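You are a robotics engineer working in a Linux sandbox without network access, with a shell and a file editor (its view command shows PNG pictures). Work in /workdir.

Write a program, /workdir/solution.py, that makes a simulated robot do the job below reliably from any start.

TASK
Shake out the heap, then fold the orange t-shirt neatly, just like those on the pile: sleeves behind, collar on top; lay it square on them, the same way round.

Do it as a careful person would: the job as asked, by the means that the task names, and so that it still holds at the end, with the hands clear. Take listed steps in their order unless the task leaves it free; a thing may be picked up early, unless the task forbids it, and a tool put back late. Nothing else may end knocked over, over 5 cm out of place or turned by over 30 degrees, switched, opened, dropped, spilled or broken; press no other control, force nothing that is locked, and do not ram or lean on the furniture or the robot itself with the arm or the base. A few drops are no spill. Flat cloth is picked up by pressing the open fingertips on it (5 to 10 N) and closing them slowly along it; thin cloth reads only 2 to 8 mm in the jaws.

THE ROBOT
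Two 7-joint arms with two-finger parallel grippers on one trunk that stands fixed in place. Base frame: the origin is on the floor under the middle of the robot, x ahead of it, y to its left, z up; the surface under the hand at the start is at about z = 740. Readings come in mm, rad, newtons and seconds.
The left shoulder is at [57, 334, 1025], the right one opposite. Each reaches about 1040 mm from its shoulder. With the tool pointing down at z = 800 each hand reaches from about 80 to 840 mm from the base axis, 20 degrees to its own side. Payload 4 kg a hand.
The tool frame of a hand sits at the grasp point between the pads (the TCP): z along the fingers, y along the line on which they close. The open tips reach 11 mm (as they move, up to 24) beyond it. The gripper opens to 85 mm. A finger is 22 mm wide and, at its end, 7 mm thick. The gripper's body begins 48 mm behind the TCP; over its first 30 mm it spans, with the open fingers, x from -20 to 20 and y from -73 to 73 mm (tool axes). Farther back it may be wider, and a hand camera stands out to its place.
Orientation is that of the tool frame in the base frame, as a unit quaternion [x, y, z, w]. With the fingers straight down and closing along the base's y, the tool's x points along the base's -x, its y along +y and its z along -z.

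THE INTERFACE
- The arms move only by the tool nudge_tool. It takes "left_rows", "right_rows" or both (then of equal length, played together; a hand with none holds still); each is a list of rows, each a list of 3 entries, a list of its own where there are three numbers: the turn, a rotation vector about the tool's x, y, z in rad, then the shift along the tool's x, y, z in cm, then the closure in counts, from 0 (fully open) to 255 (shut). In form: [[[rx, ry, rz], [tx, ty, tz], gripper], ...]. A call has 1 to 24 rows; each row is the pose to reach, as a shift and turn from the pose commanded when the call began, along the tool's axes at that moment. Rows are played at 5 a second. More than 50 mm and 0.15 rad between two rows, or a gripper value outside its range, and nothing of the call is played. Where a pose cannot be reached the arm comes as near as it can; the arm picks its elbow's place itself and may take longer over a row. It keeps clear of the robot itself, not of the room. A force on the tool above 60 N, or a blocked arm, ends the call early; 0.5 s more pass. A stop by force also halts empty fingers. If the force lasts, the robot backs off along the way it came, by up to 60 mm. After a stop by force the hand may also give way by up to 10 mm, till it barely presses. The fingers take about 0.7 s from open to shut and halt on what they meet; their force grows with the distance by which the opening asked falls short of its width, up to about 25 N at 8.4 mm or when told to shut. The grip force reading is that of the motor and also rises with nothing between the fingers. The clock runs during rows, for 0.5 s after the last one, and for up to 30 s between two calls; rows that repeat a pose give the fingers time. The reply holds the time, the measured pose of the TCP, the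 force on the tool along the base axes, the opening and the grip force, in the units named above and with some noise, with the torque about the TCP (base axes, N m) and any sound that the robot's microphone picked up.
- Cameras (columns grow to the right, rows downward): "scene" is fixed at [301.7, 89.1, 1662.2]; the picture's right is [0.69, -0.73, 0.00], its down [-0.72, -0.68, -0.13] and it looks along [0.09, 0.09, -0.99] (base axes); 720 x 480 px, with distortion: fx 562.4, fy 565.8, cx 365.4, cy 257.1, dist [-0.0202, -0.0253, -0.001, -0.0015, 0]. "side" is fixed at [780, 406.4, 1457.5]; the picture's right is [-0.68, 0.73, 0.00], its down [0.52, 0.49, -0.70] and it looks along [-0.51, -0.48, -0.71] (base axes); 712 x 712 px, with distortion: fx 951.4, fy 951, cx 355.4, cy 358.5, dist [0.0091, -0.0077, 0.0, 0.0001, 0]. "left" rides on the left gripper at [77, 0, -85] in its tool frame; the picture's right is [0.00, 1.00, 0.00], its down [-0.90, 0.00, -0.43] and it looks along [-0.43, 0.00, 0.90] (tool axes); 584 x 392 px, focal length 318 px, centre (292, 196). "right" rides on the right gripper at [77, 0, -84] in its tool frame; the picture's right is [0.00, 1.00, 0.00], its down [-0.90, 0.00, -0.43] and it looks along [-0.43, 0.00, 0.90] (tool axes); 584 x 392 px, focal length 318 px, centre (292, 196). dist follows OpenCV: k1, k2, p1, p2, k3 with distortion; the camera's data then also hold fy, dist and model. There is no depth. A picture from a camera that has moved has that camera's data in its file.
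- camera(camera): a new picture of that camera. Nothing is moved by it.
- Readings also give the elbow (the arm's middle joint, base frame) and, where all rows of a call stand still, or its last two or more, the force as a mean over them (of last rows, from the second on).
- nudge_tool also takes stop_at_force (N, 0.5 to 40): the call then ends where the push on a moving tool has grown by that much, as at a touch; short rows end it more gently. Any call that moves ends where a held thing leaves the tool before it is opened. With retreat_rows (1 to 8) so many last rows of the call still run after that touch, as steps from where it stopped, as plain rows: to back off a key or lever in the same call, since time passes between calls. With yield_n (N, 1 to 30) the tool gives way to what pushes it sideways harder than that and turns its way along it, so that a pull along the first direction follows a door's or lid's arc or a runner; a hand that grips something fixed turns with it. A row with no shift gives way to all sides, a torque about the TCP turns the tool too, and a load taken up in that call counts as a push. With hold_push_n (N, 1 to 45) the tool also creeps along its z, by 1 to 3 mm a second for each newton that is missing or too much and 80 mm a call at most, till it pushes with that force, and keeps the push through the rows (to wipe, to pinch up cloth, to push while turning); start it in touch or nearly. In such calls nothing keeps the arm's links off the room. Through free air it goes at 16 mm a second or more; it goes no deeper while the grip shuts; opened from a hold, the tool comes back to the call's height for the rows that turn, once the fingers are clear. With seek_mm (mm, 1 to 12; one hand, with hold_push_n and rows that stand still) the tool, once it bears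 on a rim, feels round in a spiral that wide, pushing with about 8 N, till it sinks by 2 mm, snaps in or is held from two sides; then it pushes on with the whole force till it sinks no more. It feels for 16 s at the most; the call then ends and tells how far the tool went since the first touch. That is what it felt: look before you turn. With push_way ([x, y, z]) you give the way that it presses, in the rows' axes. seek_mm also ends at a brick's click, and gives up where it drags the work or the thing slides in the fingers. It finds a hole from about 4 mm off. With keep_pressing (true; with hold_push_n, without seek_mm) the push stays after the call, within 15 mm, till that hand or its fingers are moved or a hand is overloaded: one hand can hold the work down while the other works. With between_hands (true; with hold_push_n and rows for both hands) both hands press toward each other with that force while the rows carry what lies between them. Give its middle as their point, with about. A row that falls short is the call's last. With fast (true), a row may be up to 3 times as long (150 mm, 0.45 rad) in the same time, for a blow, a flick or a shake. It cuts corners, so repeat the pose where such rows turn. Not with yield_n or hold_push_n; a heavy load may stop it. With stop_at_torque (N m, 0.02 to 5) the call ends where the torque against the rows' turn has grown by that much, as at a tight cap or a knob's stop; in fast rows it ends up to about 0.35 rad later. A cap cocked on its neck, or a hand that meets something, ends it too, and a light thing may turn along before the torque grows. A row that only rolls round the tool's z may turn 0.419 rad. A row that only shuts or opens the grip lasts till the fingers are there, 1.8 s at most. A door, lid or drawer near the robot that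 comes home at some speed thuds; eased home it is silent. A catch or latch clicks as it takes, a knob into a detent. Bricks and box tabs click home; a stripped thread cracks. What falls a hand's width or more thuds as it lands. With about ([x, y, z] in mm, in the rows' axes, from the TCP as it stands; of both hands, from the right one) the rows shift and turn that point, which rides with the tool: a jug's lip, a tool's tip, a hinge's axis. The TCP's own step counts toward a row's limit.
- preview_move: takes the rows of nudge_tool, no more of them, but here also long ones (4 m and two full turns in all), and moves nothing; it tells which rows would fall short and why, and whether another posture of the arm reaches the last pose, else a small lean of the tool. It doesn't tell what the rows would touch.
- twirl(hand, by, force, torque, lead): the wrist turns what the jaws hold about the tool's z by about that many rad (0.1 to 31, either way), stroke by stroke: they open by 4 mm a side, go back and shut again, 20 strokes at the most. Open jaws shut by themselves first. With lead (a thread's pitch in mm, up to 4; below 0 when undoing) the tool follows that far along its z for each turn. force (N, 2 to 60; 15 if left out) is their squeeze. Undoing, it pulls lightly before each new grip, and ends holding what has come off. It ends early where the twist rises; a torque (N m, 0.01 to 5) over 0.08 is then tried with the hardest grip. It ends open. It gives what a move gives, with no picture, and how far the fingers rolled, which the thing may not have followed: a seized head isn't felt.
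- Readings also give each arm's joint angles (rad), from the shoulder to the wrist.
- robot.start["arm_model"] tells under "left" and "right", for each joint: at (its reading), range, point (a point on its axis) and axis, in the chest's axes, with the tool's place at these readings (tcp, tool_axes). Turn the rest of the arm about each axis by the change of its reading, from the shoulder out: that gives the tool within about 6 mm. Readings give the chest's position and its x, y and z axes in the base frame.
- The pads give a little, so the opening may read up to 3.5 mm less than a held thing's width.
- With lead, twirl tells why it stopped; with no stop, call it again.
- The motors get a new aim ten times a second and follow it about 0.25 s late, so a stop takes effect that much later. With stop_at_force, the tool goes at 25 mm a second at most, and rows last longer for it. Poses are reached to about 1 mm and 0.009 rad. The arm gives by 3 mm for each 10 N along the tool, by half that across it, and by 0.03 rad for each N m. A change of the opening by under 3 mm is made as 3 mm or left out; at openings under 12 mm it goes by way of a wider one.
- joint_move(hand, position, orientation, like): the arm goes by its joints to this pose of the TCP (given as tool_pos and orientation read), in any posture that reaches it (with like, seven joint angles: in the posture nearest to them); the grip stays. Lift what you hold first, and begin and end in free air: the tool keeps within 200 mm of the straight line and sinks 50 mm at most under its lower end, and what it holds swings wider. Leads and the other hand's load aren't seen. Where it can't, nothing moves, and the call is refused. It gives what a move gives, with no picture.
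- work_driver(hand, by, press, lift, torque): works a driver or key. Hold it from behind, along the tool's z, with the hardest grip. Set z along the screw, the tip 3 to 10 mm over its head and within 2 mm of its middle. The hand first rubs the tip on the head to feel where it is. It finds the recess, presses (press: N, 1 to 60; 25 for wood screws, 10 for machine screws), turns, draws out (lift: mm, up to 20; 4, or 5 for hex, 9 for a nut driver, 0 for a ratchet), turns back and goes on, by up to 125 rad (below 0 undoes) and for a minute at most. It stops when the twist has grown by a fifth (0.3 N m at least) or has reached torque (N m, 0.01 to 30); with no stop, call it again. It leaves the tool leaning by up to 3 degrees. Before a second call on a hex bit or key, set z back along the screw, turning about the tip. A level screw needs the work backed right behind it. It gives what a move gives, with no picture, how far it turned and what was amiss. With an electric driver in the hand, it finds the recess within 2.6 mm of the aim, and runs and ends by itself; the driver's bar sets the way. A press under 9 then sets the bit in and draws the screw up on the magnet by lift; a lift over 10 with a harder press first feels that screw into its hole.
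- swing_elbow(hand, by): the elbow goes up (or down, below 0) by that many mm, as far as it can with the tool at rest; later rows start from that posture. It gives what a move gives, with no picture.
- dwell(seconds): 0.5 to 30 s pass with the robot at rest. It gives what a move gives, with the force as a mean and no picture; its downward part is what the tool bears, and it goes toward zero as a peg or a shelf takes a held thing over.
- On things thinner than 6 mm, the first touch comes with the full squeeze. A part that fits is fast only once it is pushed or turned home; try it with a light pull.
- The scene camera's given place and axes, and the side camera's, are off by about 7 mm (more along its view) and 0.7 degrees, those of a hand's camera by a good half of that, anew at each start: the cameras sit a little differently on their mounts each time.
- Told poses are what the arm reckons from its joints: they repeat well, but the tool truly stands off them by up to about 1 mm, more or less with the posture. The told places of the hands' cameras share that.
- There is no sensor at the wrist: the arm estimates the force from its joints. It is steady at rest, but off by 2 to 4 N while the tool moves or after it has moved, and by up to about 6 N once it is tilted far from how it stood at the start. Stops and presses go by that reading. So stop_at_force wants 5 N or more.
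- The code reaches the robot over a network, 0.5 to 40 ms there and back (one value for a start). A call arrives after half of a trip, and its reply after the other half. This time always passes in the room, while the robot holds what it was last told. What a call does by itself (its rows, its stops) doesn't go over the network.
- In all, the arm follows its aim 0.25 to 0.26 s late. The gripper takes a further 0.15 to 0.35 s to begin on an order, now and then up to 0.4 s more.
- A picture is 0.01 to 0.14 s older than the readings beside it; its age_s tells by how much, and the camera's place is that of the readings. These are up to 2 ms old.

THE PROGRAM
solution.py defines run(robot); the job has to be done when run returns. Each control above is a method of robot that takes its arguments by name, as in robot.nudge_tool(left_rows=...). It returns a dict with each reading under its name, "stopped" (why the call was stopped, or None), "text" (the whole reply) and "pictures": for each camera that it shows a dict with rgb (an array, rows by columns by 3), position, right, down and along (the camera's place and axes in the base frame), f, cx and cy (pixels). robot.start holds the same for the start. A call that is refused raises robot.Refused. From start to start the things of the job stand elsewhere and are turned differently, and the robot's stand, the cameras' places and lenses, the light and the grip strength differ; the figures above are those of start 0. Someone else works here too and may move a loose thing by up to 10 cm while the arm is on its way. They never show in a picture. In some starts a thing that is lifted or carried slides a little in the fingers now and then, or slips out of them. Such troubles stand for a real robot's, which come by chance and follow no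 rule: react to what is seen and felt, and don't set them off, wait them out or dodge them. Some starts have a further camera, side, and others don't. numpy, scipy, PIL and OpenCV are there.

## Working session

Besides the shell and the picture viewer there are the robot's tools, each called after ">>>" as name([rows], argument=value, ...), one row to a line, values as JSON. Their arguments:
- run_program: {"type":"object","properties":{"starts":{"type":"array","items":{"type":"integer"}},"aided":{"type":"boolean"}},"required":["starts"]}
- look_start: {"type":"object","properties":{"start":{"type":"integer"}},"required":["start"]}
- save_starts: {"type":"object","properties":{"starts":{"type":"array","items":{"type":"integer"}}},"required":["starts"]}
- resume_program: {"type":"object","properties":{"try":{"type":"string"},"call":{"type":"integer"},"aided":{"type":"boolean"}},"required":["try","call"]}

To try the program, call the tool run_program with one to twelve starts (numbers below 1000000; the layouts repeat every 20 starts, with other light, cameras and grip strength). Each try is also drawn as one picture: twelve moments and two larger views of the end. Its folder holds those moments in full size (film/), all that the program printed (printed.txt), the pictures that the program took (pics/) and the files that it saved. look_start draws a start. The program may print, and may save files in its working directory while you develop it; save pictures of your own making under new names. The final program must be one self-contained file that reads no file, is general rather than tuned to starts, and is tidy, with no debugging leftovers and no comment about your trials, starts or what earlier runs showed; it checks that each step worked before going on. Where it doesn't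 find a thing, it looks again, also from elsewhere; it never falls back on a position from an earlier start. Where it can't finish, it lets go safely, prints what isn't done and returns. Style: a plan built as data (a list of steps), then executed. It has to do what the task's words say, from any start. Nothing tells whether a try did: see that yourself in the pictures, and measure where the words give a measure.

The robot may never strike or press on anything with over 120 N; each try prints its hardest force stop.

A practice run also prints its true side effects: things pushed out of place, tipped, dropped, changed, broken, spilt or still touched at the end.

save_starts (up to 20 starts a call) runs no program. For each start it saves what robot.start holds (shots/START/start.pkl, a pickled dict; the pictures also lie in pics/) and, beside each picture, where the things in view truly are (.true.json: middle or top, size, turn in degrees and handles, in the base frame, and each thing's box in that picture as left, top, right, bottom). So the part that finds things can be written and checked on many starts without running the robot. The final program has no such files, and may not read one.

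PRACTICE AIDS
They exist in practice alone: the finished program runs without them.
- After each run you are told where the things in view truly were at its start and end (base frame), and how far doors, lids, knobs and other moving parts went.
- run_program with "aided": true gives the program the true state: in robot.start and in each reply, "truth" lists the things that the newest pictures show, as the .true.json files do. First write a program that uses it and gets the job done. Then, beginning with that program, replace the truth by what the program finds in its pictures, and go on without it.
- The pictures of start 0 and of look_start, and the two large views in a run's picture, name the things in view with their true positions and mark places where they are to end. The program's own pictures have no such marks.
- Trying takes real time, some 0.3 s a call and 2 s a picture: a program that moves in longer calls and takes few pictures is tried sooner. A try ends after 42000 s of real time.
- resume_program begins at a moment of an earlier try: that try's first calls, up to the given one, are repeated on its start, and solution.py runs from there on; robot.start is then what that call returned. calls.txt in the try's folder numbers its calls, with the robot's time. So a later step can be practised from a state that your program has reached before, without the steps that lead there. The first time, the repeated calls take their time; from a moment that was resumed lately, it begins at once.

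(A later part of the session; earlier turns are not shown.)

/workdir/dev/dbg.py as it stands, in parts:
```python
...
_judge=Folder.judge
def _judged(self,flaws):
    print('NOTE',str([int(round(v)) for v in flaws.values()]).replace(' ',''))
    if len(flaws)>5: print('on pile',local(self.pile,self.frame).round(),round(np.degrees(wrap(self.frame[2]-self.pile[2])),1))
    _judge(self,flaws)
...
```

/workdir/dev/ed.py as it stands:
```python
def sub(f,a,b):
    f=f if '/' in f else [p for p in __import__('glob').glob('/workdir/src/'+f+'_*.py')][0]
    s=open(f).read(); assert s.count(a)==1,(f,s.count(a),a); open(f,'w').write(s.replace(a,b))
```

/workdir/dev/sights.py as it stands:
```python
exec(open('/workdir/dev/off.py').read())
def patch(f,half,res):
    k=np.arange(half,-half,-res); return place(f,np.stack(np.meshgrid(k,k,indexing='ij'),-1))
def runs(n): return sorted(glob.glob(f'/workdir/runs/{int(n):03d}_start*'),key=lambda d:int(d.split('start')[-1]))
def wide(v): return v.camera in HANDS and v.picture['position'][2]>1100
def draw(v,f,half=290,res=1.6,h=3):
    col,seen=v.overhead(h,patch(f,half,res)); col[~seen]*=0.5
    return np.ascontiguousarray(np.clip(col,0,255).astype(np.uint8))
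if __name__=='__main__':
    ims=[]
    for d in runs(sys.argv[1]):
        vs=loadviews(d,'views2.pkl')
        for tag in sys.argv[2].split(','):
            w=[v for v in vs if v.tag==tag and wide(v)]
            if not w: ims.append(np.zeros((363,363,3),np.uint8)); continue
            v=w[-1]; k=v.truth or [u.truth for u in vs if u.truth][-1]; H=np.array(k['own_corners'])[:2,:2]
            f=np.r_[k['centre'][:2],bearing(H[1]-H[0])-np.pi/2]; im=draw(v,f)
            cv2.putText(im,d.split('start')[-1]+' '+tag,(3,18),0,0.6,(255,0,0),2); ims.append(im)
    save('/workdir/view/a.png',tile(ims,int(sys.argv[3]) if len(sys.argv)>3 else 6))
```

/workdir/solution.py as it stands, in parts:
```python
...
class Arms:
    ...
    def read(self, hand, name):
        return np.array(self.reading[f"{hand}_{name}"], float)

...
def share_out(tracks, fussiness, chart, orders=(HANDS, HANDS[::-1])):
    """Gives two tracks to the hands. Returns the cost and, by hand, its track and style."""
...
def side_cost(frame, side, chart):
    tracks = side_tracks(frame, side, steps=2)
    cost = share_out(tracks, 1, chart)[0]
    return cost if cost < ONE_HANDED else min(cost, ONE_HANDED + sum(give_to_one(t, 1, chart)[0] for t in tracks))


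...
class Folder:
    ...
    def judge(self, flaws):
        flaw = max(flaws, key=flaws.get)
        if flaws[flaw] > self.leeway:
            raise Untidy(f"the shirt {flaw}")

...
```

```bash
cd /workdir && cat src/i_steps.py src/j_run.py
```

```text
# ------------------------------------------------------------------- steps

BESIDE = 288.0
SURVEY = [(-120, 260), (220, 200), (220, -250), (-120, -330)]


class Folder:
    """The looks and actions of the job. A look raises Untidy if the shirt does not lie as it should by then."""

    def __init__(self, robot):
        self.arms = Arms(robot)
        self.eyes = Eyes(self.arms)
        self.chart = self.eyes.chart
        self.pile = self.frame = None
        self.places, self.open_sides, self.last_held = {}, [], np.zeros((1, 2))
        self.doubled = False
        self.leeway = -2.0

    def see_pile(self):
        frame, misfit = find_pile(*self.eyes.find("pile", PILE_HEIGHT - 10, 450))
        if misfit > 6:
            raise Setback("the pile does not look like folded shirts")
        self.pile = frame

    def see_shirt(self):
        return self.eyes.find("shirt")

    def see_heap(self):
        return self.eyes.find("shirt", distance=520)

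    def see_flat(self):
        sight = self.eyes.find("shirt", 5)
        self.frame, misfit, self.open_sides = find_shirt(sight.mask, self.frame)
        if misfit > 8 + self.leeway / 2 or print_of(*sight) is not None:
            raise Untidy("the shirt does not lie flat on its face")
        return sight

    def see_strip(self):
        sight = self.see_flat()
        self.judge(strip_flaws(sight.mask, self.frame))
        return sight

    def see_packet(self, height=12):
        sight = self.eyes.find("shirt", height, 450)
        self.frame = find_packet(*sight)
        return sight

    def see_neat_packet(self):
        sight = self.see_packet()
        self.judge(packet_flaws(*sight, self.frame))
        return sight

    def see_pile_and_packet(self):
        self.see_pile()
        return self.see_packet()

    def see_result(self):
        sight = self.see_packet(PILE_HEIGHT + 12)
        cells, corner = local(self.pile, GRID[sight.mask]), np.array([FOLDED_LENGTH / 2, FOLDED_HALF])
        off = np.abs([cells.max(0) - corner, cells.min(0) + corner]).max()
        self.judge(packet_flaws(*sight, self.frame) | {"does not lie square on the pile": off - 25})
        return sight

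    def judge(self, flaws):
        flaw = max(flaws, key=flaws.get)
        if flaws[flaw] > self.leeway:
            raise Untidy(f"the shirt {flaw}")

    def work_places(self, order=HANDS):
        if order not in self.places:
            self.places[order] = work_places(self.chart, order, self.pile)
        return self.places[order]

    @contextmanager
    def holding(self, job, **reaches):
        """Pinches the cloth at the starts of a job's tracks, unless things near by have moved; lets go afterwards."""
        approach(self.arms, job)
        for hand in job:
            self.eyes.check_unmoved(hand, reaches)
        pinch(self.arms, job)
        try:
            yield
        except Setback:
            put_down(self.arms, job)
            raise
        let_go(self.arms, poses_of(job, -1))

    def turn_over(self, job):
        with self.holding(job, shirt=150):
            carry(self.arms, job)

    def hang_and_lay(self, options, reach=150, width=None):
        """Lifts the cloth in the best of these ways, perhaps draws it taut, shakes it and lays it out."""
        job, frame = cheapest(options, "lift the shirt")
        with self.holding(job, shirt=reach):
            self.frame, self.doubled, self.eyes.places["shirt"] = frame, False, place(frame, (235, 0))
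            self.last_held = np.array([track[-2, :2] for track, _ in job.values()])
            try:
                carry(self.arms, job, slice(2, LIFT_ROWS + 1))
                if width:
                    stretch(self.arms, job, LIFT_ROWS, width)
                shake(self.arms, job, LIFT_ROWS, frame[2])
                carry(self.arms, job, slice(LIFT_ROWS + 1, -1))
            except Setback as setback:
                raise Untidy(setback) from None

    def push(self, job):
        approach(self.arms, job)
        press(self.arms, job)
        carry(self.arms, job, slice(1, -1))
        let_go(self.arms, poses_of(job, -1))

    def survey(self, sight):
        """Charts the free table around the heap and finds the pile."""
        heap = GRID[sight.mask].mean(0)
        self.frame = np.r_[heap, bearing(heap)]
        for spot in place(self.frame, SURVEY):
            view = self.eyes.look_at(np.maximum(spot, [250, -np.inf]))
            self.chart.update(view, sight.mask)
            self.eyes.notice([view])
        self.see_pile()

    def shake_out(self, sight):
        """Lifts the heap by its two farthest tips, shakes it and draws it out over the table."""
        tips = sorted(farthest_tips(sight.mask), key=lambda tip: norm(tip - SHOULDER["left"][:2])
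                      - norm(tip - SHOULDER["right"][:2]))
        places = [(0.3 * cost + abs(shift) / 40, np.r_[place(frame, (shift, 0)), frame[2]])
                  for cost, frame in self.work_places()[:12] for shift in (0, -60, 60)]
        self.hang_and_lay(lift_options(tips, places, HANDS, 192, SLEEVE_LAY, self.chart)
                          or lift_options(tips[::-1], places, HANDS, 192, SLEEVE_LAY, self.chart), reach=45)

    def spread(self, sight):
        """Lifts the shirt by the corners of its hem and lays it flat, face down; airs it first till they can be had."""
        for _ in range(8):
            hem, misfit = find_hem(sight.mask)
            sides = (1, -1) if print_of(*sight) is None else (-1, 1)
            grips = [tip_of(sight.mask, hem_corner(sight.mask, hem, side), 27) for side in sides]
            for order in (HANDS, HANDS[::-1]) if misfit < 6.5 else ():
                if options := lift_options(grips, self.work_places(order), order, 145, HEM_LAY, self.chart):
                    return self.hang_and_lay(options)
            self.air(sight)
            sight = self.see_shirt()
        raise Untidy("the hem does not show")

    def air(self, sight):
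        """Takes a folded or tangled shirt by two neighbouring corners, draws it taut, shakes it and lays it out."""
        corners, options = [tip_of(sight.mask, corner, 30) for corner in corners_of(sight.mask, 4)], []
        for pair in zip(corners, corners[1:] + corners[:1]):
            width = min(norm(pair[0] - pair[1]), 400)
            stale = sum(norm(self.last_held - grip).min() < 90 for grip in pair)
            places = [(0.3 * cost + 4 * stale - width / 40, frame) for cost, frame in self.work_places()[:4]]
            backward = [(cost, facing_back(frame, 440)) for cost, frame in places]
            for grips in (pair, pair[::-1]) if width > 140 and not self.doubled else ():
                options += lift_options(grips, places, HANDS, width / 2, HEM_LAY, self.chart)
                options += lift_options(grips, backward, HANDS[::-1], width / 2, HEM_LAY, self.chart)
        if options:
            self.hang_and_lay(options, reach=70, width=400)
        else:
            self.gather(sight)

    def gather(self, sight):
        """Picks the shirt up by one end with one hand, even off the pile, and lays it where both hands reach it."""
        cells = GRID[morph(sight.mask, cv2.MORPH_ERODE, 16)]
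        on_pile = (np.abs(local(self.pile, cells)) < (95, 55)).all(-1)
        along, left = local(self.frame, cells).T
        best = (along - 0.5 * np.abs(left) + 1000 * (on_pile | (sample(self.chart.room, cells) > 25))).argmax()
        grips, options = place([*cells[best], self.frame[2]], [(0, -1), (0, 1)]), []
        for cost, frame in self.work_places()[:4]:
            for way in (frame, facing_back(frame, 440)):
                track = lift_tracks(grips, way, 0, HEM_LAY)[0]
                track[:3, 2] += PILE_HEIGHT * on_pile[best]
                lifting, job = give_to_one(track, 2, self.chart)
                options.append((lifting + 0.3 * cost, job, way))
        self.hang_and_lay(options, reach=45)

    def fold_side(self, sight):
        """Folds a side and its sleeve over the back; the second side is made to match the first."""
        if not self.open_sides:
            return
        side, creases = max(self.open_sides, key=lambda side: side_cost(self.frame, side, self.chart)), CREASES
        if len(self.open_sides) == 1:
            along = np.arange(30, 361, 15.0)
            first = np.polyval(np.polyfit(along, edge(sight.mask, self.frame, along, -side), 1), SIDE_GRIPS) - CREASES
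            creases = CREASES + np.clip(0.5 * first.mean() - first, -8, 8)
        edges = np.clip(edge(sight.mask, self.frame, SIDE_GRIPS, side), (145, 175), (165, 215))
        tracks = side_tracks(self.frame, side, edges, creases)
        cost, job = share_out(tracks, 1, self.chart)
        if cost > ONE_HANDED + 1:
            job, = cheapest([give_to_one(tracks[1], 3, self.chart)], "fold a sleeve in")
        self.turn_over(job)

    def fold_corner(self, sight):
        """Brings in a corner of the hem that did not follow its side."""
        for side in {1, -1} - set(self.open_sides):
            corner = hem_corner(sight.mask, self.frame, side, 0.5)
            if side * local(self.frame, corner)[1] > CREASES[0] + 30:
                track = corner_track(self.frame, side, local(self.frame, tip_of(sight.mask, corner, 50)))
                return self.turn_over(*cheapest([give_to_one(track, 3, self.chart)], "fold a corner in"))

    def make_room(self, sight):
        """Slides the strip to where both hands can fold it in half, if it does not lie there."""
        staying = half_cost(self.frame, self.chart, 10)
        options = []
        for cost, goal in strip_places(self.chart, self.frame) if staying > AWKWARD else ():
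            way = np.linspace(self.frame, goal, 5)
            both, job = share_out([push_track(way, along, 1.5, 0) for along in (90, 340)], 0, self.chart)
            options.append((cost + 0.2 * both, job, goal))
            one, job = give_to_one(push_track(way, 215, 1.5, ACROSS), 1, self.chart)
            options.append((cost + 0.2 * one + 2, job, goal))
        if options := [option for option in options if option[1] and option[0] < staying - 1]:
            job, goal = cheapest(options, "slide the shirt")
            self.push(job)
            self.frame, self.eyes.places["shirt"] = goal, place(goal, (215, 0))

    def fold_in_half(self, sight):
        """Takes the strip by its shoulders and lays them on the hem."""
        start, end = strip_axis(sight.mask, self.frame, (350, 50))
        job, = cheapest([share_out(half_tracks(self.frame, start, end), 4, self.chart)], "fold the shirt in half")
        self.turn_over(job)
        self.frame, self.doubled = facing_back(self.frame, 70), True
        self.eyes.places["shirt"] = self.frame[:2]

    def line_up(self, sight):
        """Slides the folded shirt beside the pile and turns it the same way round."""
        self.see_pile()
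        for lenience in (1, 1, 1.2, 1.5, 2):
            along, left = local(self.pile, self.frame)
            off = np.abs([along, abs(left) - BESIDE, wrap(self.frame[2] - self.pile[2])])
            if (off < lenience * np.array([22, 20, 0.1])).all():
                return
            goals = [np.r_[place(self.pile, (0, side * BESIDE)), self.pile[2]] for side in (1, -1)]
            ways = sorted(((sweep_cost(way, self.chart), way) for goal in goals for way in sweeps(self.frame, goal)),
                          key=lambda option: option[0])
            options = []
            for way_cost, way in ways[:5]:
                for dropped in (0, 4, 7, 9):
                    cost, job = give_to_one(push_track(way[:len(way) - dropped], 0, 4, ACROSS), 4, self.chart)
                    options.append((cost + way_cost + 0.5 * dropped, job, way[-1 - dropped]))
            job, goal = cheapest(options, "slide the folded shirt")
            self.push(job)
            self.eyes.places["shirt"] = goal[:2]
            self.see_packet()
        raise Setback("the folded shirt did not come to lie beside the pile")

    def lay_on_pile(self, sight):
        """Pinches the folded shirt's near edge and draws it up onto the pile."""
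        along, left = local(self.pile, self.frame)
        if abs(along) > 50 or abs(abs(left) - BESIDE) > 45:
            self.line_up(sight)
            sight = self.see_packet()
        side = np.sign(local(self.pile, self.frame)[1])
        half = np.median(edge(sight.mask, self.frame, BALANCE + np.arange(-20, 21, 10), -side))
        job, = cheapest([give_to_one(draw_track(self.frame, self.pile, side, half), 50, self.chart)], "reach the pile")
        with self.holding(job, shirt=150, pile=250):
            carry(self.arms, job)
        self.frame, self.eyes.places["shirt"] = self.pile, self.pile[:2]

    def stand_back(self, sight=None):
        withdraw(self.arms)
        for hand in sorted(HANDS, key=lambda hand: self.arms.miss(hand, parked(hand))):
            self.arms.park(hand)


# ---------------------------------------------------------------- the plan
# Each step begins with a look, which also checks the step before it.

Step = namedtuple("Step", "name look act")
PLAN = [
    Step("find the heap, the pile and room to work", Folder.see_shirt, Folder.survey),
    Step("shake out the heap", Folder.see_heap, Folder.shake_out),
    Step("lay the shirt flat on its face", Folder.see_shirt, Folder.spread),
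    Step("fold the first sleeve behind", Folder.see_flat, Folder.fold_side),
    Step("straighten that side", Folder.see_flat, Folder.fold_corner),
    Step("fold the second sleeve behind", Folder.see_flat, Folder.fold_side),
    Step("straighten that side too", Folder.see_flat, Folder.fold_corner),
    Step("bring the shirt within reach of both hands", Folder.see_strip, Folder.make_room),
    Step("fold it in half, collar on top", Folder.see_strip, Folder.fold_in_half),
    Step("turn it the same way round as the pile", Folder.see_neat_packet, Folder.line_up),
    Step("lay it on the pile", Folder.see_pile_and_packet, Folder.lay_on_pile),
    Step("see that it lies neat and square, and stand back", Folder.see_result, Folder.stand_back),
]
FRESH_START = [step.act for step in PLAN].index(Folder.spread)
TRIES_PER_STEP, ROUNDS = 3, 6


def execute(plan, folder):
    """Goes through the steps, trying one again or starting afresh when it must. Returns those not done."""
    index, tries, rounds = 0, 1, 1
    while index < len(plan):
        step = plan[index]
        try:
            step.act(folder, step.look(folder))
            index, tries = index + 1, 1
        except (Setback, ValueError) as setback:
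            print(f"While about to {step.name}: {setback}")
            withdraw(folder.arms)
            if tries < TRIES_PER_STEP and not isinstance(setback, Untidy):
                tries += 1
            elif rounds < ROUNDS and index > 0:
                index, tries, rounds = FRESH_START, 1, rounds + 1
                folder.leeway += 1.5
            else:
                break
    return plan[index:]


def run(robot):
    folder = Folder(robot)
    if left_over := execute(PLAN, folder):
        print("Not done:", "; ".join(step.name for step in left_over))
        with suppress(Setback):
            folder.stand_back()
    else:
        print("The orange t-shirt lies folded on the pile.")
```

```bash
cd /workdir && cat dev/mk.sh dev/dbg.py dev/ed.py dev/brief.py dev/seq.py dev/finals.py dev/strips.py dev/util.py; ls runs | tail -30; df -h /workdir | tail -1
```

```text
#!/bin/sh
cd /workdir; cat src/[a-y]_*.py dev/dbg.py dev/$1.py > solution.py; python -c "import ast;ast.parse(open('solution.py').read())"


import time, pickle
_log=open('log.txt','w'); _t=[time.time()]
def print(*a): _log.write(' '.join(map(str,a))+'\n'); _log.flush()
np.set_printoptions(suppress=True,linewidth=200,precision=2)
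def show(arms,tag=''):
    l=arms.reading; t=time.time(); d=t-_t[0]; _t[0]=t
    print(f'[{d:3.0f}]',tag,'t',l['time_s'],*[f"{h[0]} p{np.round(arms.pose(h)[:3]).astype(int)} F{l[h+'_ft_force']} w{l[h+'_width']}" for h in HANDS])
def shirt_truth(rep):
    t=rep.get('truth')
    if isinstance(t,dict): t=t.get('things',t)
    for k in t or []:
        if 'orange' in k['name']: return k
_views=[]; _tag=['']; _F=[]
def _picture(self,camera):
    rep=self.arms.robot.camera(camera=camera); v=View(rep['pictures'][camera],self.arms,camera); v.correct(self.mounts.get(camera,np.zeros(2)))
    v.truth=shirt_truth(rep); v.tag=_tag[0]; v.camera=camera; v.tip=self.arms.pose(camera) if camera in HANDS else None; v.look=None; _views.append(v.__dict__); return v
Eyes.picture=_picture
_move=Arms.move
def _logged(self,paths,fast=False,**k):
    r=_move(self,paths,fast,**k); m={h:round(self.miss(h,np.atleast_2d(p)[-1])) for h,p in paths.items()}
    if r or max(m.values())>14: print('   !move',r and r.split(';')[0],m,'fast' if fast or k else '',*[self.read(h,'joint angles') for h in paths])
    return r
Arms.move=_logged
def _traced(name):
    f=globals()[name]
    def g(arms,*a,**k):
        try: return f(arms,*a,**k)
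        finally: show(arms,name)
    globals()[name]=g
for _n in ('approach','press','pinch','carry','shake','let_go','stretch','put_down'): _traced(_n)
_cheapest=cheapest
def cheapest(options,purpose):
    r=_cheapest(options,purpose); print('cost',round(min(o[0] for o in options if o[1]),1),purpose,{h:(t[0,:2].round(),s) for h,(t,s) in r[0].items()},*r[1:]); return r
_find_shirt=find_shirt
def find_shirt(m,g):
    r=_find_shirt(m,g); a=np.array([20,60,100,160,220,280,330,370]); print('flat',r[0],r[1],r[2],'L',edge(m,r[0],a,1),'R',edge(m,r[0],a,-1)); return r
_find_hem=find_hem
def find_hem(m):
    r=_find_hem(m); print('NOTE hem',round(float(r[1]),1)); return r
_judge=Folder.judge
def _judged(self,flaws):
    print('NOTE',str([int(round(v)) for v in flaws.values()]).replace(' ',''))
    if len(flaws)>5: print('on pile',local(self.pile,self.frame).round(),round(np.degrees(wrap(self.frame[2]-self.pile[2])),1))
    _judge(self,flaws)
Folder.judge=_judged
def _noted(name):
    f=getattr(Folder,name)
    def g(self,*a,**k):
        if name.startswith('see'):
            try: return f(self,*a,**k)
            finally: _views[-1].update(look=name,frame=None if self.frame is None else self.frame.copy(),pile=self.pile)
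        print('NOTE',name); return f(self,*a,**k)
    g.__name__=name; setattr(Folder,name,g)
for _n in ('air','gather','see_shirt','see_flat','see_packet','see_pile'): _noted(_n)
def _step(s):
    def look(F):
        _F[:]=[F]; _tag[0]=s.act.__name__; print('==',_tag[0]); return getattr(F,s.look.__name__)()
    return Step(s.name,look,s.act)
PLAN=[_step(s) for s in PLAN]
_run=run
def run(robot):
    try: _run(robot)
    finally:
        F=_F[0]; pickle.dump((F.chart.room,F.chart.to_things,F.pile,F.frame),open('state.pkl','wb'))
        for v in _views: v['picture']=dict(v['picture'],rgb=cv2.imencode('.png',v['picture']['rgb'])[1]); v['clear']=cv2.imencode('.png',v['clear'])[1]
        pickle.dump(_views,open('views2.pkl','wb'))
def sub(f,a,b):
    f=f if '/' in f else [p for p in __import__('glob').glob('/workdir/src/'+f+'_*.py')][0]
    s=open(f).read(); assert s.count(a)==1,(f,s.count(a),a); open(f,'w').write(s.replace(a,b))
import sys,glob,re
# one compact block per start: pinch widths, warnings, setbacks, results
for d in sorted(glob.glob(f'/workdir/runs/{int(sys.argv[1]):03d}_start*'),key=lambda d:int(d.split('start')[-1])):
    out=[]; 
    for l in open(d+'/log.txt'):
        l=l.strip()
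        if l.startswith('=='): out.append('|'+l[3:].replace('fold_','').replace('_out','').replace('in_','').replace('lay_on_','').replace('survey',''))
        elif re.match(r'\[ *\d+\] pinch',l): out.append('w'+'/'.join(w for w in re.findall(r' w([\d.]+)',l) if float(w)<80))
        elif l.startswith('changes'):
            m=max(map(float,re.findall(r'\(([\d.]+)\)',l)))
            if m>500: out.append(f'chg{m:.0f}')
        elif l.startswith('flat'): out.append('m'+re.search(r'\] ([\d.]+)',l).group(1)[:3])
        elif l.startswith('push'): out.append('push')
        elif l.startswith(('cost',)): out.append('c'+l.split()[1][:4])
        elif l.startswith('half '): out.append('c'+l.split()[3][:4])
        elif l.startswith('!move') and 'fast' not in l: out.append(l[:l.index('}')+1][:110])
        elif l.startswith(('on pile','NOTE','Not done')): out.append(l[:110].replace('NOTE ',''))
        elif l.startswith('While'): out.append('**'+l.split(': ',1)[1][:110]+'**')
    print(d.split('start')[-1],' '.join(out))
exec(open('/workdir/dev/sights.py').read().split("if __name__")[0])
# usage: seq.py run tags starts half cols : all wide views of those steps, in the shirt's frame
ims=[]; N=int(os.environ.get('N',300)); half=int(sys.argv[4]); cols=int(sys.argv[5])
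for d in runs(sys.argv[1]):
    s=d.split('start')[-1]
    if s not in sys.argv[3].split(','): continue
    vs=loadviews(d,'views2.pkl'); f=None; row=[]
    for v in vs:
        if v.tag in sys.argv[2].split(',') and v.camera in HANDS and v.truth and v.tip[2]-TABLE>220:
            k=v.truth; H=np.array(k['own_corners'])[:2,:2]
            if f is None: f=np.r_[k['centre'][:2],bearing(np.array(k['neck'][:2])-H.mean(0))]
            im=np.ascontiguousarray(draw(v,f,half,2*half/N,5)[:N,:N]); cv2.putText(im,s+' '+v.tag,(3,18),0,0.55,(255,0,0),2); row.append(im)
    ims+=(row+[np.zeros((N,N,3),np.uint8)]*cols)[:cols]
save('/workdir/view/a.png',tile(ims,cols))
exec(open('/workdir/dev/sights.py').read().split("if __name__")[0])
# usage: finals.py runs [cols] [tags]: last views of steps, in the pile's frame, with the pile's box and the 15 mm box
ims=[]; N=int(os.environ.get('N',340)); half=170
for n in sys.argv[1].split(','):
  for d in runs(n):
    vs=loadviews(d,'views2.pkl'); pile=pickle.load(open(d+'/state.pkl','rb'))[2]
    for tag in (sys.argv[3] if len(sys.argv)>3 else 'inspect').split(','):
        w=[v for v in vs if v.tag==tag and v.camera in HANDS and v.tip[2]-TABLE>220]
        if not w: continue
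        v=w[-1]; f=pile.copy(); h=66
        if tag=='lay_on_pile':
            h=12; m=patch_of('shirt',*v.overhead(h)); f[:2]=place(pile,(0,288*np.sign(local(pile,GRID[m].mean(0))[1])))
        im=np.ascontiguousarray(draw(v,f,half,2*half/N,h)[:N,:N]); s=N/2/half
        for g,c in ((0,(0,0,255)),(15,(255,0,0))): cv2.rectangle(im,(int(N/2-(94.5+g)*s),int(N/2-(114+g)*s)),(int(N/2+(94.5+g)*s),int(N/2+(114+g)*s)),c,1)
        cv2.putText(im,d.split('start')[-1],(3,18),0,0.6,(255,0,0),2); ims.append(im)
save('/workdir/view/a.png',tile(ims,int(sys.argv[2]) if len(sys.argv)>2 else 5))
exec(open('/workdir/dev/sights.py').read().split("if __name__")[0])
ims=[]; tag=sys.argv[2]; idx=int(sys.argv[3])
for n in sys.argv[1].split(','):
  for d in runs(n):
    vs=loadviews(d,'views2.pkl')
    w=[v for v in vs if v.tag==tag and v.camera in HANDS and v.truth and v.tip[2]-TABLE>220]
    try: v=w[idx]
    except IndexError: continue
    col,seen=v.overhead(5); m=patch_of('shirt',col,seen); P=GRID[m]; (c,(a,b),ang)=cv2.minAreaRect(P.astype(np.float32))
    ang=np.radians(ang+(90 if b>a else 0)); 
    if (np.array(v.truth['neck'][:2])-c)@heading(ang)<0: ang+=np.pi
    pts=place([*c,ang],np.stack(np.meshgrid(np.arange(230,-230,-1.0),np.arange(125,-125,-1.0),indexing='ij'),-1))
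    col,_=v.overhead(5,pts); g=col*(170/np.percentile(col[100:350,70:180,0],50))
    im=np.ascontiguousarray(np.clip(g,0,255).astype(np.uint8)); cv2.putText(im,d.split('/')[-1].replace('_start',' '),(70,300),0,0.55,(0,0,255),2); ims.append(im)
save('/workdir/view/a.png',tile(ims,int(sys.argv[4]) if len(sys.argv)>4 else 5))
import numpy as np, cv2, pickle, json, glob
def project(pic, P):
    P=np.asarray(P,float)
    d=P-np.asarray(pic['position'],float)
    x=d@np.asarray(pic['right']); y=d@np.asarray(pic['down']); z=d@np.asarray(pic['along'])
    zz=np.where(z>1,z,np.nan)
    x=x/zz; y=y/zz
    if 'dist' in pic:
        k1,k2,p1,p2,k3=pic['dist']
        r2=x*x+y*y
        r2=np.where(r2<1.2,r2,np.nan)
        g=1+k1*r2+k2*r2**2+k3*r2**3
        x,y=x*g+2*p1*x*y+p2*(r2+2*x*x), y*g+p1*(r2+2*y*y)+2*p2*x*y
    return np.stack([pic['f']*x+pic['cx'], pic.get('fy',pic['f'])*y+pic['cy']],-1)
def topview(pic,x0,x1,y0,y1,z=740,res=2.0):
    xs=np.arange(x1,x0,-res); ys=np.arange(y1,y0,-res)
    X,Y=np.meshgrid(xs,ys,indexing='ij')
    uv=project(pic,np.stack([X,Y,np.full_like(X,z)],-1))
    uv=np.nan_to_num(uv,nan=-10).astype(np.float32)
    return cv2.remap(pic['rgb'],uv[...,0],uv[...,1],cv2.INTER_LINEAR)
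def loadpic(path):
    path=path[:-4] if path.endswith('.png') else path
    p=json.load(open(path+'.json'))
    p['rgb']=cv2.imread(path+'.png')[:,:,::-1].copy()
    return p
def save(path,rgb): cv2.imwrite(path,np.ascontiguousarray(rgb[:,:,::-1]))
def tile(ims,cols,size=None):
    if size: ims=[cv2.resize(i,size,interpolation=cv2.INTER_AREA) for i in ims]
    ims=list(ims)
    while len(ims)%cols: ims.append(np.zeros_like(ims[0]))
    return np.vstack([np.hstack(ims[r:r+cols]) for r in range(0,len(ims),cols)])
029_start51
029_start52
029_start53
029_start54
029_start55
029_start56
029_start57
029_start58
029_start59
029_start60
030_start62
030_start63
030_start65
030_start66
030_start67
030_start69
030_start70
030_start72
030_start74
030_start75
030_start76
030_start78
031_start62
031_start66
031_start69
031_start70
031_start74
031_start75
031_start76
031_start78
/dev/vda        252G  4.3G   77G   6% /
```

```bash
cd /workdir && python - <<'E'
exec(open('dev/ed.py').read())
sub('h',"cost = share_out(tracks, 1, chart)[0]","cost = share_out(tracks, 2, chart)[0]")
sub('i',"cost, job = share_out(tracks, 1, self.chart)","cost, job = share_out(tracks, 2, self.chart)")
sub('i',"""{"does not lie square on the pile": off - 25})""","""{"does not lie square on the pile": off - 25}, most=0)""")
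sub('i',"""    def judge(self, flaws):
        flaw = max(flaws, key=flaws.get)
        if flaws[flaw] > self.leeway:""","""    def judge(self, flaws, most=np.inf):
        flaw = max(flaws, key=flaws.get)
        if flaws[flaw] > min(self.leeway, most):""")
sub('dev/dbg.py',"def _judged(self,flaws):","def _judged(self,flaws,**k):")
sub('dev/dbg.py',"    _judge(self,flaws)","    _judge(self,flaws,**k)")
E
dev/mk.sh none; python -m pyflakes solution.py 2>/dev/null | head
```

```text
(no output)
```

>>> run_program(starts=[80,85], aided=true)

```text
start 80: the program ran to its end; ended at 680 s after 233 calls; force stops 2, the hardest at 79 N; side effects: none; picture: runs/032_start80/film.png
truly, at the start (base frame, mm): small orange t-shirt middle [448.0, 87.0, 772.0], its own corners (two of the hem, then the upper outer ends) [[527.0, 84.0, 741.0], [454.0, 83.0, 741.0], [408.0, 190.0, 741.0], [496.0, 5.0, 741.0]], the middle of its top edge [366.0, 118.0, 745.0], 20% lying open; squeezer cone middle [451.0, 319.0, 773.0], turned -87.0 degrees; pip ring middle [538.0, 324.0, 759.0], turned -87.0 degrees; squeezer beaker middle [490.0, 425.0, 787.0], turned -87.0 degrees; squeezer cover middle [641.0, 326.0, 785.0], turned -87.0 degrees; squeezer board middle [553.0, 381.0, 746.0], turned -87.0 degrees; squeezer strainer middle [615.0, 437.0, 765.0], turned -87.0 degrees; folded teal t-shirt middle [460.0, -328.0, 783.0], turned -82.0 degrees; folded blue t-shirt middle [472.0, -320.0, 762.0], turned -85.0 degrees; linen board middle [465.0, -322.0, 746.0], turned -84.0 degrees
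truly, at the end (base frame, mm): small orange t-shirt middle [633.0, -52.0, 746.0], its own corners (two of the hem, then the upper outer ends) [[873.0, 15.0, 760.0], [739.0, -219.0, 765.0], [502.0, -89.0, 750.0], [591.0, 186.0, 748.0]], the middle of its top edge [445.0, -19.0, 742.0], 78% lying open; folded teal t-shirt middle [462.0, -330.0, 783.0], turned -85.0 degrees; squeezer beaker middle [490.0, 425.0, 787.0], turned -87.0 degrees; squeezer cone middle [451.0, 319.0, 773.0], turned -87.0 degrees; folded blue t-shirt middle [472.0, -325.0, 762.0], turned -88.0 degrees; linen board middle [467.0, -324.0, 746.0], turned -86.0 degrees; pip ring middle [538.0, 324.0, 759.0], turned -87.0 degrees; squeezer board middle [553.0, 381.0, 746.0], turned -87.0 degrees; squeezer strainer middle [615.0, 437.0, 765.0], turned -87.0 degrees; squeezer cover middle [641.0, 326.0, 785.0], turned -87.0 degrees

start 85: the program ran to its end; ended at 1231 s after 446 calls; force stops 0; side effects: none; picture: runs/032_start85/film.png
truly, at the start (base frame, mm): small orange t-shirt middle [390.0, -582.0, 772.0], its own corners (two of the hem, then the upper outer ends) [[459.0, -622.0, 741.0], [394.0, -589.0, 741.0], [403.0, -473.0, 741.0], [394.0, -677.0, 741.0]], the middle of its top edge [333.0, -517.0, 745.0], 20% lying open; squeezer cone middle [641.0, -393.0, 773.0], turned -140.0 degrees; squeezer cover middle [759.0, -542.0, 785.0], turned -140.0 degrees; pip ring middle [697.0, -460.0, 759.0], turned -140.0 degrees; squeezer board middle [751.0, -438.0, 746.0], turned -140.0 degrees; squeezer beaker middle [750.0, -361.0, 787.0], turned -140.0 degrees; squeezer strainer middle [834.0, -455.0, 765.0], turned -140.0 degrees
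truly, at the end (base frame, mm): small orange t-shirt middle [379.0, -578.0, 746.0], its own corners (two of the hem, then the upper outer ends) [[149.0, -600.0, 752.0], [354.0, -806.0, 756.0], [562.0, -658.0, 749.0], [316.0, -334.0, 744.0]], the middle of its top edge [513.0, -444.0, 742.0], 82% lying open; squeezer cone middle [641.0, -393.0, 773.0], turned -140.0 degrees
```

```bash
cd /workdir && python dev/brief.py 32; grep -n "flat" runs/032_start80/log.txt | head -8 | cut -c1-250
```

```text
80 | |shake c5.9 w3.2/2.0 |spread hem 2.1 air gather c1.7 w6.8 hem 12.9 air gather c1.7 w4.0 hem 9.7 air c0.0 w4.4/3.6 **the right arm found no way: it found no way there; nothing moved** |spread hem 9.3 air c-1.8 w4.0/4.0 **the right arm found no way: it found no way there; nothing moved** |spread hem 3.9 c9.8 w3.6/3.6 |side m10. **the shirt does not lie flat on its face** |spread hem 5.8 c7.7 w4.0/4.8 |side m12. **the shirt does not lie flat on its face** |spread hem 4.2 c4.6 w4.4/4.0 |side m10. **the shirt does not lie flat on its face** |spread hem 1.8 c3.2 w4.4/4.4 |side m11. **the shirt does not lie flat on its face** |spread hem 3.5 c3.2 w3.6/3.6 |side m12. **the shirt does not lie flat on its face** |spread hem 4.8 c3.2 w3.2/4.4 |side m5.6 !move None {'left': 29, 'right': 1} w4.4/2.0 |corner m11. **the shirt does not lie flat on its face** Not done: straighten that side; fold the second sleeve behind; straighten that side too; bring the shirt withi
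85 | |shake c4.8 w4.4/4.4 |spread hem 2.0 c14.5 w2.9/3.3 |side m2.5 c0.2 w4.0 |corner m2.4 c0.9 w2.9 |side m3.4 w3.5/3.5 |corner m4.1 |make_room m4.2 [-9,-13,-1] **the shirt has its collar off the middle** |spread hem 8.1 air c-0.6 w3.5/4.8 hem 8.7 air c-3.8 w3.3/3.5 hem 3.1 air c-4.4 w4.4/3.5 hem 4.2 air c-3.8 w3.5/4.0 hem 5.2 air c-1.5 w3.5/3.3 hem 3.9 air c-3.1 w4.4/4.0 hem 6.5 air c-2.8 w3.3/3.5 hem 7.3 air c-4.1 w2.9/3.5 **the hem does not show** |spread hem 9.3 air c-3.8 w4.4/4.0 hem 8.5 air c-0.5 w3.3/4.0 hem 10.2 air c-3.5 w3.5/3.5 hem 8.2 air c2.5 w3.5/3.5 !move a hand fell short {'left': 698, 'right': 668} **the cloth did not come along: a hand fell short** !move None {'left': 37, 'right': 73} |spread hem 9.6 air c0.2 **the right arm found no way: it found no way there; nothing moved** |spread hem 9.6 air c0.2 **the right arm found no way: it found no way there; nothing moved** |spread hem 9.6 air c0.2 w3.5/4.0 hem 10.7 air c-2.0 w2.9/5.3 hem 6.7 air c-2.2 w3.5/3.3 hem 4.9 c16.9 **the left arm found no way: it found no way there; nothing moved** |spread hem 4.7 c16.9 **the left arm found no way: it found no way there; nothing moved** |spread hem 4.6 c16.9 **the left arm found no way: it found no way there; nothing moved** |spread hem 4.7 c16.9 **the left arm found no way: it found no way there; nothing moved** |spread hem 4.5 c16.9 **the left arm found no way: it found no way there; nothing moved** |spread hem 4.7 c16.8 **the left arm found no way: it found no way there; nothing moved** |spread hem 4.7 c16.9 **the left arm found no way: it found no way there; nothing moved** Not done: lay the shirt flat on its face; fold the first sleeve behind; straighten that side; fold the second 
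47:While about to lay the shirt flat on its face: the right arm found no way: it found no way there; nothing moved
63:While about to lay the shirt flat on its face: the right arm found no way: it found no way there; nothing moved
76:flat [348.12  30.27  -0.18] 10.179443 [-1, 1] L [148. 158. 159. 158. 154. 216. 213. 149.] R [135. 130. 135. 140. 142. 165. 178. 124.]
77:While about to fold the first sleeve behind: the shirt does not lie flat on its face
89:flat [ 820.16 -199.65    2.21] 12.254484 [1, -1] L [140. 151. 151. 154. 159. 169. 168. 101.] R [152. 152. 151. 151. 148. 175. 180. 102.]
90:While about to fold the first sleeve behind: the shirt does not lie flat on its face
102:flat [ 821.44 -124.55    2.77] 10.646827 [-1, 1] L [154. 159. 158. 153. 164. 181. 178.  98.] R [148. 156. 157. 157. 159. 181. 178.  98.]
103:While about to fold the first sleeve behind: the shirt does not lie flat on its face
```

```bash
cd /workdir && sed -n 1,66p runs/032_start80/log.txt | cut -c1-230; N=250 python dev/seq.py 32 shake_out,spread,fold_side,fold_corner 80 420 21 && python - <<'E'
import cv2,numpy as np
a=cv2.imread('/workdir/view/a.png'); n=7*250
cv2.imwrite('/workdir/view/a.png',np.vstack([a[:,i*n:(i+1)*n] for i in range(3)]))
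E
```

```text
== survey
== shake_out
cost 5.9 lift the shirt {'left': (array([407., 187.]), array([-2.36, -0.3 ,  0.  ,  0.45])), 'right': (array([502.,  -3.]), array([-2.09,  0.3 ,  0.  ,  0.9 ]))} [ 770.   -188.04    2.09]
[153] approach t 95.7 l p[407 187 852] F[-2.0, 0.3, -0.9] w38.4 r p[502  -3 852] F[1.2, 0.1, 0.8] w38.4
[ 12] press t 97.4 l p[407 188 745] F[-1.1, 1.7, 6.3] w38.4 r p[503  -2 747] F[1.8, 0.7, 6.9] w38.4
[161] pinch t 105.9 l p[407 186 745] F[-0.8, -1.8, 6.5] w3.2 r p[502  -1 747] F[1.6, 1.8, 10.9] w2.0
[ 57] carry t 110.7 l p[ 551 -187 1151] F[-3.0, -0.8, -0.8] w3.2 r p[ 884    3 1146] F[1.1, 1.4, 1.2] w1.6
[ 36] shake t 114.3 l p[ 549 -189 1153] F[-2.5, 0.6, -0.2] w3.2 r p[ 880    3 1155] F[1.1, 1.0, 1.0] w1.6
[ 39] carry t 118.0 l p[419  38 761] F[-3.3, 0.6, -0.8] w3.2 r p[753 228 766] F[1.9, 2.3, 1.8] w1.6
[ 16] let_go t 120.9 l p[409  53 898] F[-3.7, -1.0, 1.7] w30.0 r p[742 245 903] F[0.4, 1.0, 1.3] w29.6
== spread
NOTE hem 2.1
NOTE air
NOTE gather
cost 1.7 lift the shirt {'right': (array([617.,  72.]), array([0.  , 0.  , 0.  , 0.45]))} [505.58 152.98   5.45]
[ 85] approach t 162.6 l p[ 382  431 1080] F[-1.2, -0.7, -0.3] w84.8 r p[617  73 850] F[0.9, 0.7, 0.6] w38.0
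[ 12] press t 164.2 l p[ 381  431 1080] F[-1.1, -0.7, -0.3] w84.8 r p[618  72 745] F[-0.9, 0.2, 9.3] w38.4
[114] pinch t 171.9 l p[ 381  431 1080] F[-1.5, -0.9, 0.1] w84.8 r p[618  74 745] F[1.9, 0.5, 11.5] w6.8
[ 54] carry t 176.2 l p[ 381  431 1080] F[-2.2, -0.1, -1.6] w84.8 r p[ 776 -145 1216] F[0.5, -0.2, 0.6] w6.4
[ 38] shake t 179.4 l p[ 382  431 1080] F[-3.3, 0.2, -0.5] w84.8 r p[ 773 -144 1227] F[0.6, 0.1, 0.2] w6.4
[ 54] carry t 183.5 l p[ 381  431 1080] F[-1.6, -0.2, -1.0] w84.8 r p[522 138 754] F[0.8, -0.2, 0.5] w6.4
[ 23] let_go t 186.2 l p[ 382  431 1080] F[-1.4, -0.9, -0.9] w84.8 r p[510 149 893] F[0.8, 0.4, 0.5] w30.4
NOTE hem 12.9
NOTE air
NOTE gather
cost 1.7 lift the shirt {'right': (array([677., -57.]), array([-3.14,  0.  ,  0.  ,  0.45]))} [ 800.  -174.     2.3]
[ 35] approach t 207.0 l p[ 380  429 1080] F[-2.0, 0.0, -0.9] w84.8 r p[677 -58 851] F[0.5, 0.2, 1.4] w38.0
[ 11] press t 208.6 l p[ 380  429 1080] F[-0.9, -0.5, -0.1] w84.8 r p[677 -55 745] F[-0.2, -0.7, 9.7] w38.4
[ 58] pinch t 213.3 l p[ 380  429 1080] F[-0.8, -0.5, 0.0] w84.8 r p[679 -56 745] F[0.1, 2.0, 11.5] w4.0
[ 31] carry t 216.8 l p[ 380  429 1080] F[-2.6, 0.1, -0.4] w84.8 r p[ 533  124 1215] F[1.1, 0.3, 0.4] w4.0
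[ 29] shake t 220.2 l p[ 380  429 1080] F[-1.5, -1.0, -1.2] w84.8 r p[ 532  123 1226] F[0.4, 1.3, 1.5] w4.0
[ 40] carry t 224.3 l p[ 380  429 1080] F[-2.4, -0.6, 0.6] w84.8 r p[ 786 -159  757] F[0.2, 0.3, 1.1] w4.0
[ 15] let_go t 226.4 l p[ 380  429 1080] F[-2.5, -0.6, 0.6] w84.8 r p[ 796 -169  895] F[2.1, 0.3, 0.4] w30.0
NOTE hem 9.7
NOTE air
cost 0.0 lift the shirt {'left': (array([622., 118.]), array([2.09, 0.3 , 0.  , 0.45])), 'right': (array([ 786., -122.]), array([-2.09,  0.3 ,  0.  ,  0.9 ]))} [ 800.  -160.     2.3]
[ 31] approach t 254.3 l p[622 118 852] F[-2.3, 0.6, 0.8] w38.0 r p[ 787 -122  855] F[0.5, 0.3, 0.9] w38.4
[ 12] press t 256.1 l p[622 118 746] F[-2.5, -0.4, 5.4] w38.0 r p[ 787 -121  749] F[1.2, 0.6, 6.5] w38.4
[ 57] pinch t 260.3 l p[623 119 745] F[-2.3, -0.4, 3.2] w4.4 r p[ 788 -122  749] F[1.8, 0.9, 7.6] w3.6
[ 66] carry t 265.4 l p[ 426   40 1226] F[-2.0, -0.2, -1.0] w3.6 r p[ 643  232 1226] F[0.5, 1.7, 1.4] w3.2
   !move stopped in row 11 (left hand): the force on the tool changed by as much as was asked {'left': 38, 'right': 43} fast [-0.42 -0.4  -0.74  1.75 -0.53  0.87  0.08] [ 0.14  0.92 -1.47  1.03  1.27  0.72  0.45]
[ 34] stretch t 268.1 l p[ 411   29 1227] F[-0.2, 1.6, 0.6] w3.6 r p[ 654  247 1230] F[-1.1, -0.1, 1.2] w3.2
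[ 52] shake t 272.4 l p[ 416   32 1228] F[-1.8, -0.8, 0.9] w3.6 r p[ 649  241 1228] F[-0.4, 1.9, 1.2] w3.2
[ 61] carry t 277.7 l p[ 670 -247  761] F[-2.6, -0.2, -0.2] w3.6 r p[901 -39 761] F[0.3, 0.0, 1.5] w3.2
[ 21] let_go t 280.6 l p[ 681 -260  899] F[-1.3, -1.5, 1.0] w29.6 r p[912 -53 898] F[0.3, 1.5, 1.8] w30.4
   !move stopped in row 4 (left hand): the force on the tool passed its limit at 69 N (the readings are from after the stop) (hand on the other arm) {'right': 396} fast [-0.62  0.61 -1.04  1.53  0.54  0.84  0.29]
While about to lay the shirt flat on its face: the right arm found no way: it found no way there; nothing moved
== spread
   !move None {'left': 29} fast [-1.4  -0.13 -0.82  1.79 -0.31  1.23  0.7 ]
NOTE hem 9.3
NOTE air
cost -1.8 lift the shirt {'left': (array([740., 111.]), array([-2.62, -0.3 ,  0.  ,  0.45])), 'right': (array([ 545., -131.]), array([-1.83,  0.3 ,  0.  ,  0.9 ]))} [ 800.   -174.      2.23]
[ 41] approach t 315.4 l p[740 112 851] F[-2.7, 0.4, 0.2] w37.6 r p[ 545 -130  854] F[0.5, 0.0, -0.4] w38.0
[  8] press t 317.2 l p[741 110 743] F[-3.7, 0.4, 1.7] w37.6 r p[ 545 -131  745] F[0.5, 0.7, 4.9] w38.0
[110] pinch t 325.4 l p[740 111 743] F[-2.4, -0.6, 4.2] w4.0 r p[ 546 -130  745] F[1.0, 0.2, 4.1] w4.0
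[ 98] carry t 333.4 l p[ 431   45 1227] F[-2.2, 0.1, -0.5] w3.6 r p[ 676  237 1229] F[0.7, 1.1, 0.6] w4.0
   !move stopped in row 10 (left hand): the force on the tool changed by as much as was asked {'left': 33, 'right': 34} fast [ 1.19 -0.14  0.69  1.57 -0.34  1.1  -1.59] [ 0.18  1.07 -1.72  0.92  1.5   0.85  0.72]
[ 29] stretch t 335.8 l p[ 421   38 1227] F[-0.3, 1.9, -0.1] w3.6 r p[ 688  247 1229] F[-2.5, 0.1, 1.2] w4.0
[ 32] shake t 338.6 l p[ 426   41 1227] F[-2.8, 0.5, -0.3] w3.6 r p[ 681  241 1230] F[0.1, 1.0, 1.9] w4.0
[ 61] carry t 343.6 l p[ 658 -255  759] F[-3.7, -0.9, -1.2] w3.2 r p[915 -58 762] F[-0.1, -0.6, 0.8] w4.0
[ 16] let_go t 346.4 l p[ 669 -269  899] F[-4.2, 1.2, 0.3] w30.4 r p[924 -72 898] F[0.0, 1.0, 1.6] w30.0
   !move stopped in row 4 (left hand): the force on the tool passed its limit at 79 N (the readings are from after the stop) (hand on the other arm) {'right': 499} fast [-0.54  0.81 -1.1   1.47  0.84  0.79  0.39]
While about to lay the shirt flat on its face: the right arm found no way: it found no way there; nothing moved
== spread
   !move stopped in row 3 (right hand): the arm was blocked (hand on the other arm) {'left': 679} fast [ 1.05  0.75  0.7   1.25 -0.76  1.08 -0.98]
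NOTE hem 3.9
```

View /workdir/view/a.png

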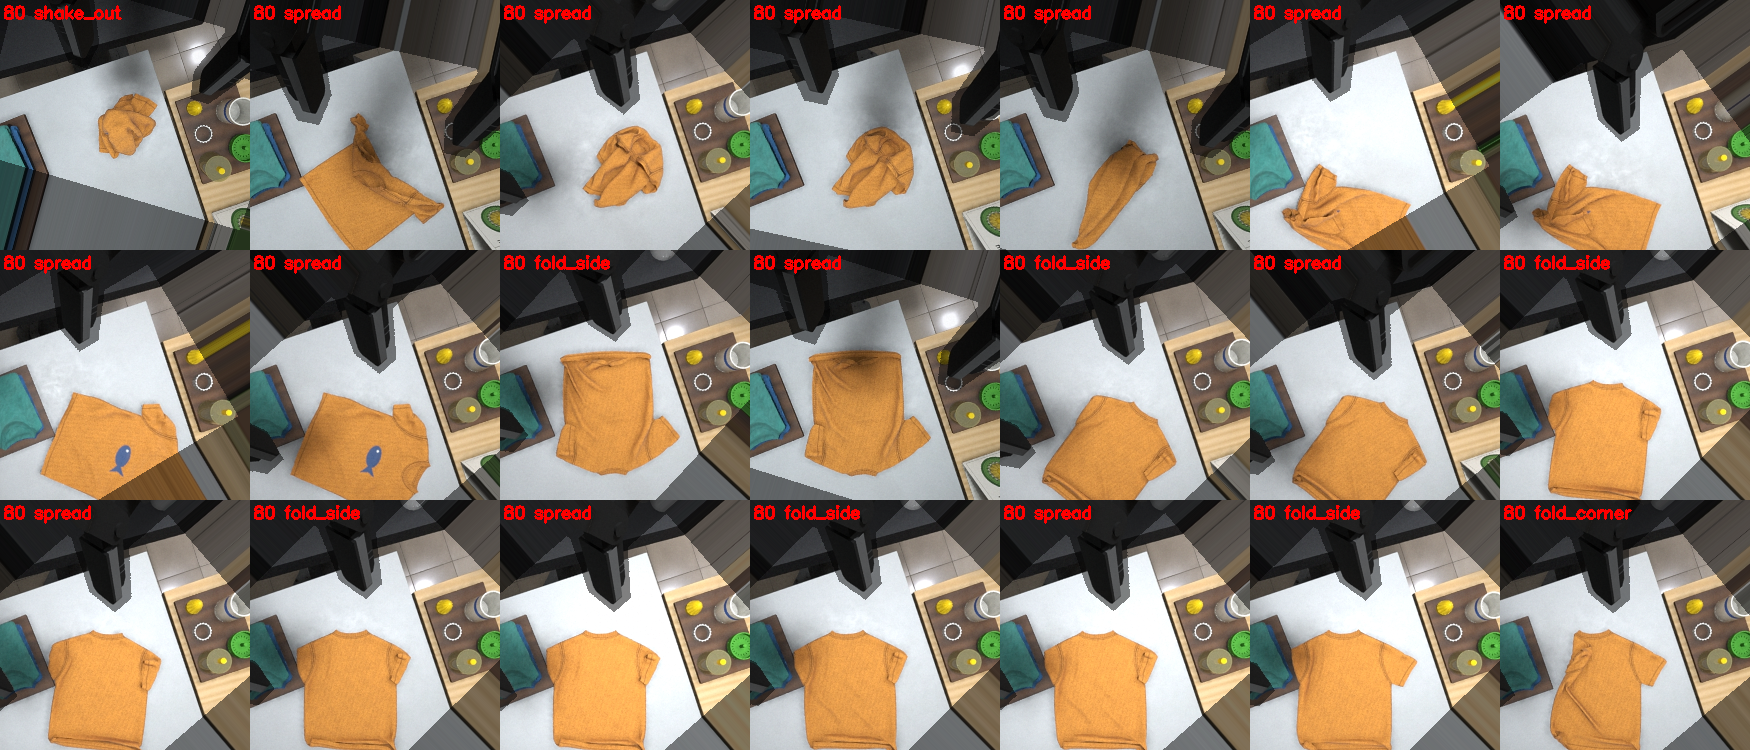

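```bash
cd /workdir && grep -n "flat\|^cost\|^==" runs/032_start85/log.txt | head -22 | cut -c1-230; N=300 python dev/seq.py 32 spread,fold_side,fold_corner,make_room 85 330 18 && python - <<'E'
import cv2,numpy as np
a=cv2.imread('/workdir/view/a.png'); n=6*300
cv2.imwrite('/workdir/view/a.png',np.vstack([a[:,i*n:(i+1)*n] for i in range(3)]))
E
```

```text
1:== survey
2:== shake_out
3:cost 4.8 lift the shirt {'left': (array([ 400., -472.]), array([-2.88,  0.  ,  0.  ,  0.45])), 'right': (array([ 395., -683.]), array([-2.88,  0.3 ,  0.  ,  0.9 ]))} [ 240.  -720.     0.7]
11:== spread
13:cost 14.5 lift the shirt {'left': (array([ 239., -568.]), array([2.36, 0.  , 0.  , 0.45])), 'right': (array([ 441., -780.]), array([-2.88,  0.  ,  0.  ,  0.45]))} [ 226.  -706.     0.7]
21:== fold_side
22:flat [ 221.18 -707.78    0.69] 2.5309384 [1, -1] L [153. 159. 157. 161. 161. 194. 192. 176.] R [158. 158. 157. 160. 163. 206. 197. 182.]
23:cost 0.2 fold a sleeve in {'right': (array([ 599., -630.]), array([ 0.  , -0.3 ,  0.  ,  0.45]))}
29:== fold_corner
30:flat [ 221.13 -708.57    0.71] 2.4203598 [1] L [155. 160. 158. 160. 158. 193. 190. 175.] R [148. 139. 119.  95.  93.  89.  89.  89.]
31:cost 0.9 fold a corner in {'right': (array([ 342., -794.]), array([0.  , 0.  , 1.  , 0.45]))}
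37:== fold_side
38:flat [ 219.06 -708.92    0.7 ] 3.4981503 [1] L [154. 159. 157. 158. 160. 193. 190. 178.] R [87. 87. 91. 92. 92. 89. 88. 87.]
44:== fold_corner
45:flat [ 225.54 -727.29    0.68] 4.1772947 [] L [ 97.  98. 102. 106. 107. 108. 108. 107.] R [67. 68. 70. 71. 69. 66. 65. 63.]
46:== make_room
47:flat [ 222.9  -725.21    0.68] 4.217715 [] L [ 94.  96.  99. 102. 105. 105. 106. 105.] R [70. 71. 73. 72. 71. 68. 65. 64.]
50:== spread
53:cost -0.6 lift the shirt {'left': (array([ 483., -398.]), array([-2.36,  0.  ,  0.  ,  0.45])), 'right': (array([ 186., -651.]), array([-0.79, -0.3 ,  0.  ,  0.45]))} [ 240.  -720.     0.7]
65:cost -3.8 lift the shirt {'left': (array([ 393., -424.]), array([-3.14,  0.  ,  0.  ,  0.45])), 'right': (array([ 543., -712.]), array([-3.14,  0.  ,  0.  ,  0.45]))} [ 226.  -706.     0.7]
77:cost -4.4 lift the shirt {'left': (array([ 418., -390.]), array([-3.14,  0.  ,  0.  ,  0.45])), 'right': (array([ 584., -691.]), array([-3.14,  0.  ,  0.  ,  0.45]))} [ 240.   -720.      0.77]
89:cost -3.8 lift the shirt {'left': (array([ 399., -374.]), array([-3.14,  0.  ,  0.  ,  0.45])), 'right': (array([ 566., -649.]), array([-3.14,  0.  ,  0.  ,  0.45]))} [ 226.  -706.     0.7]
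```

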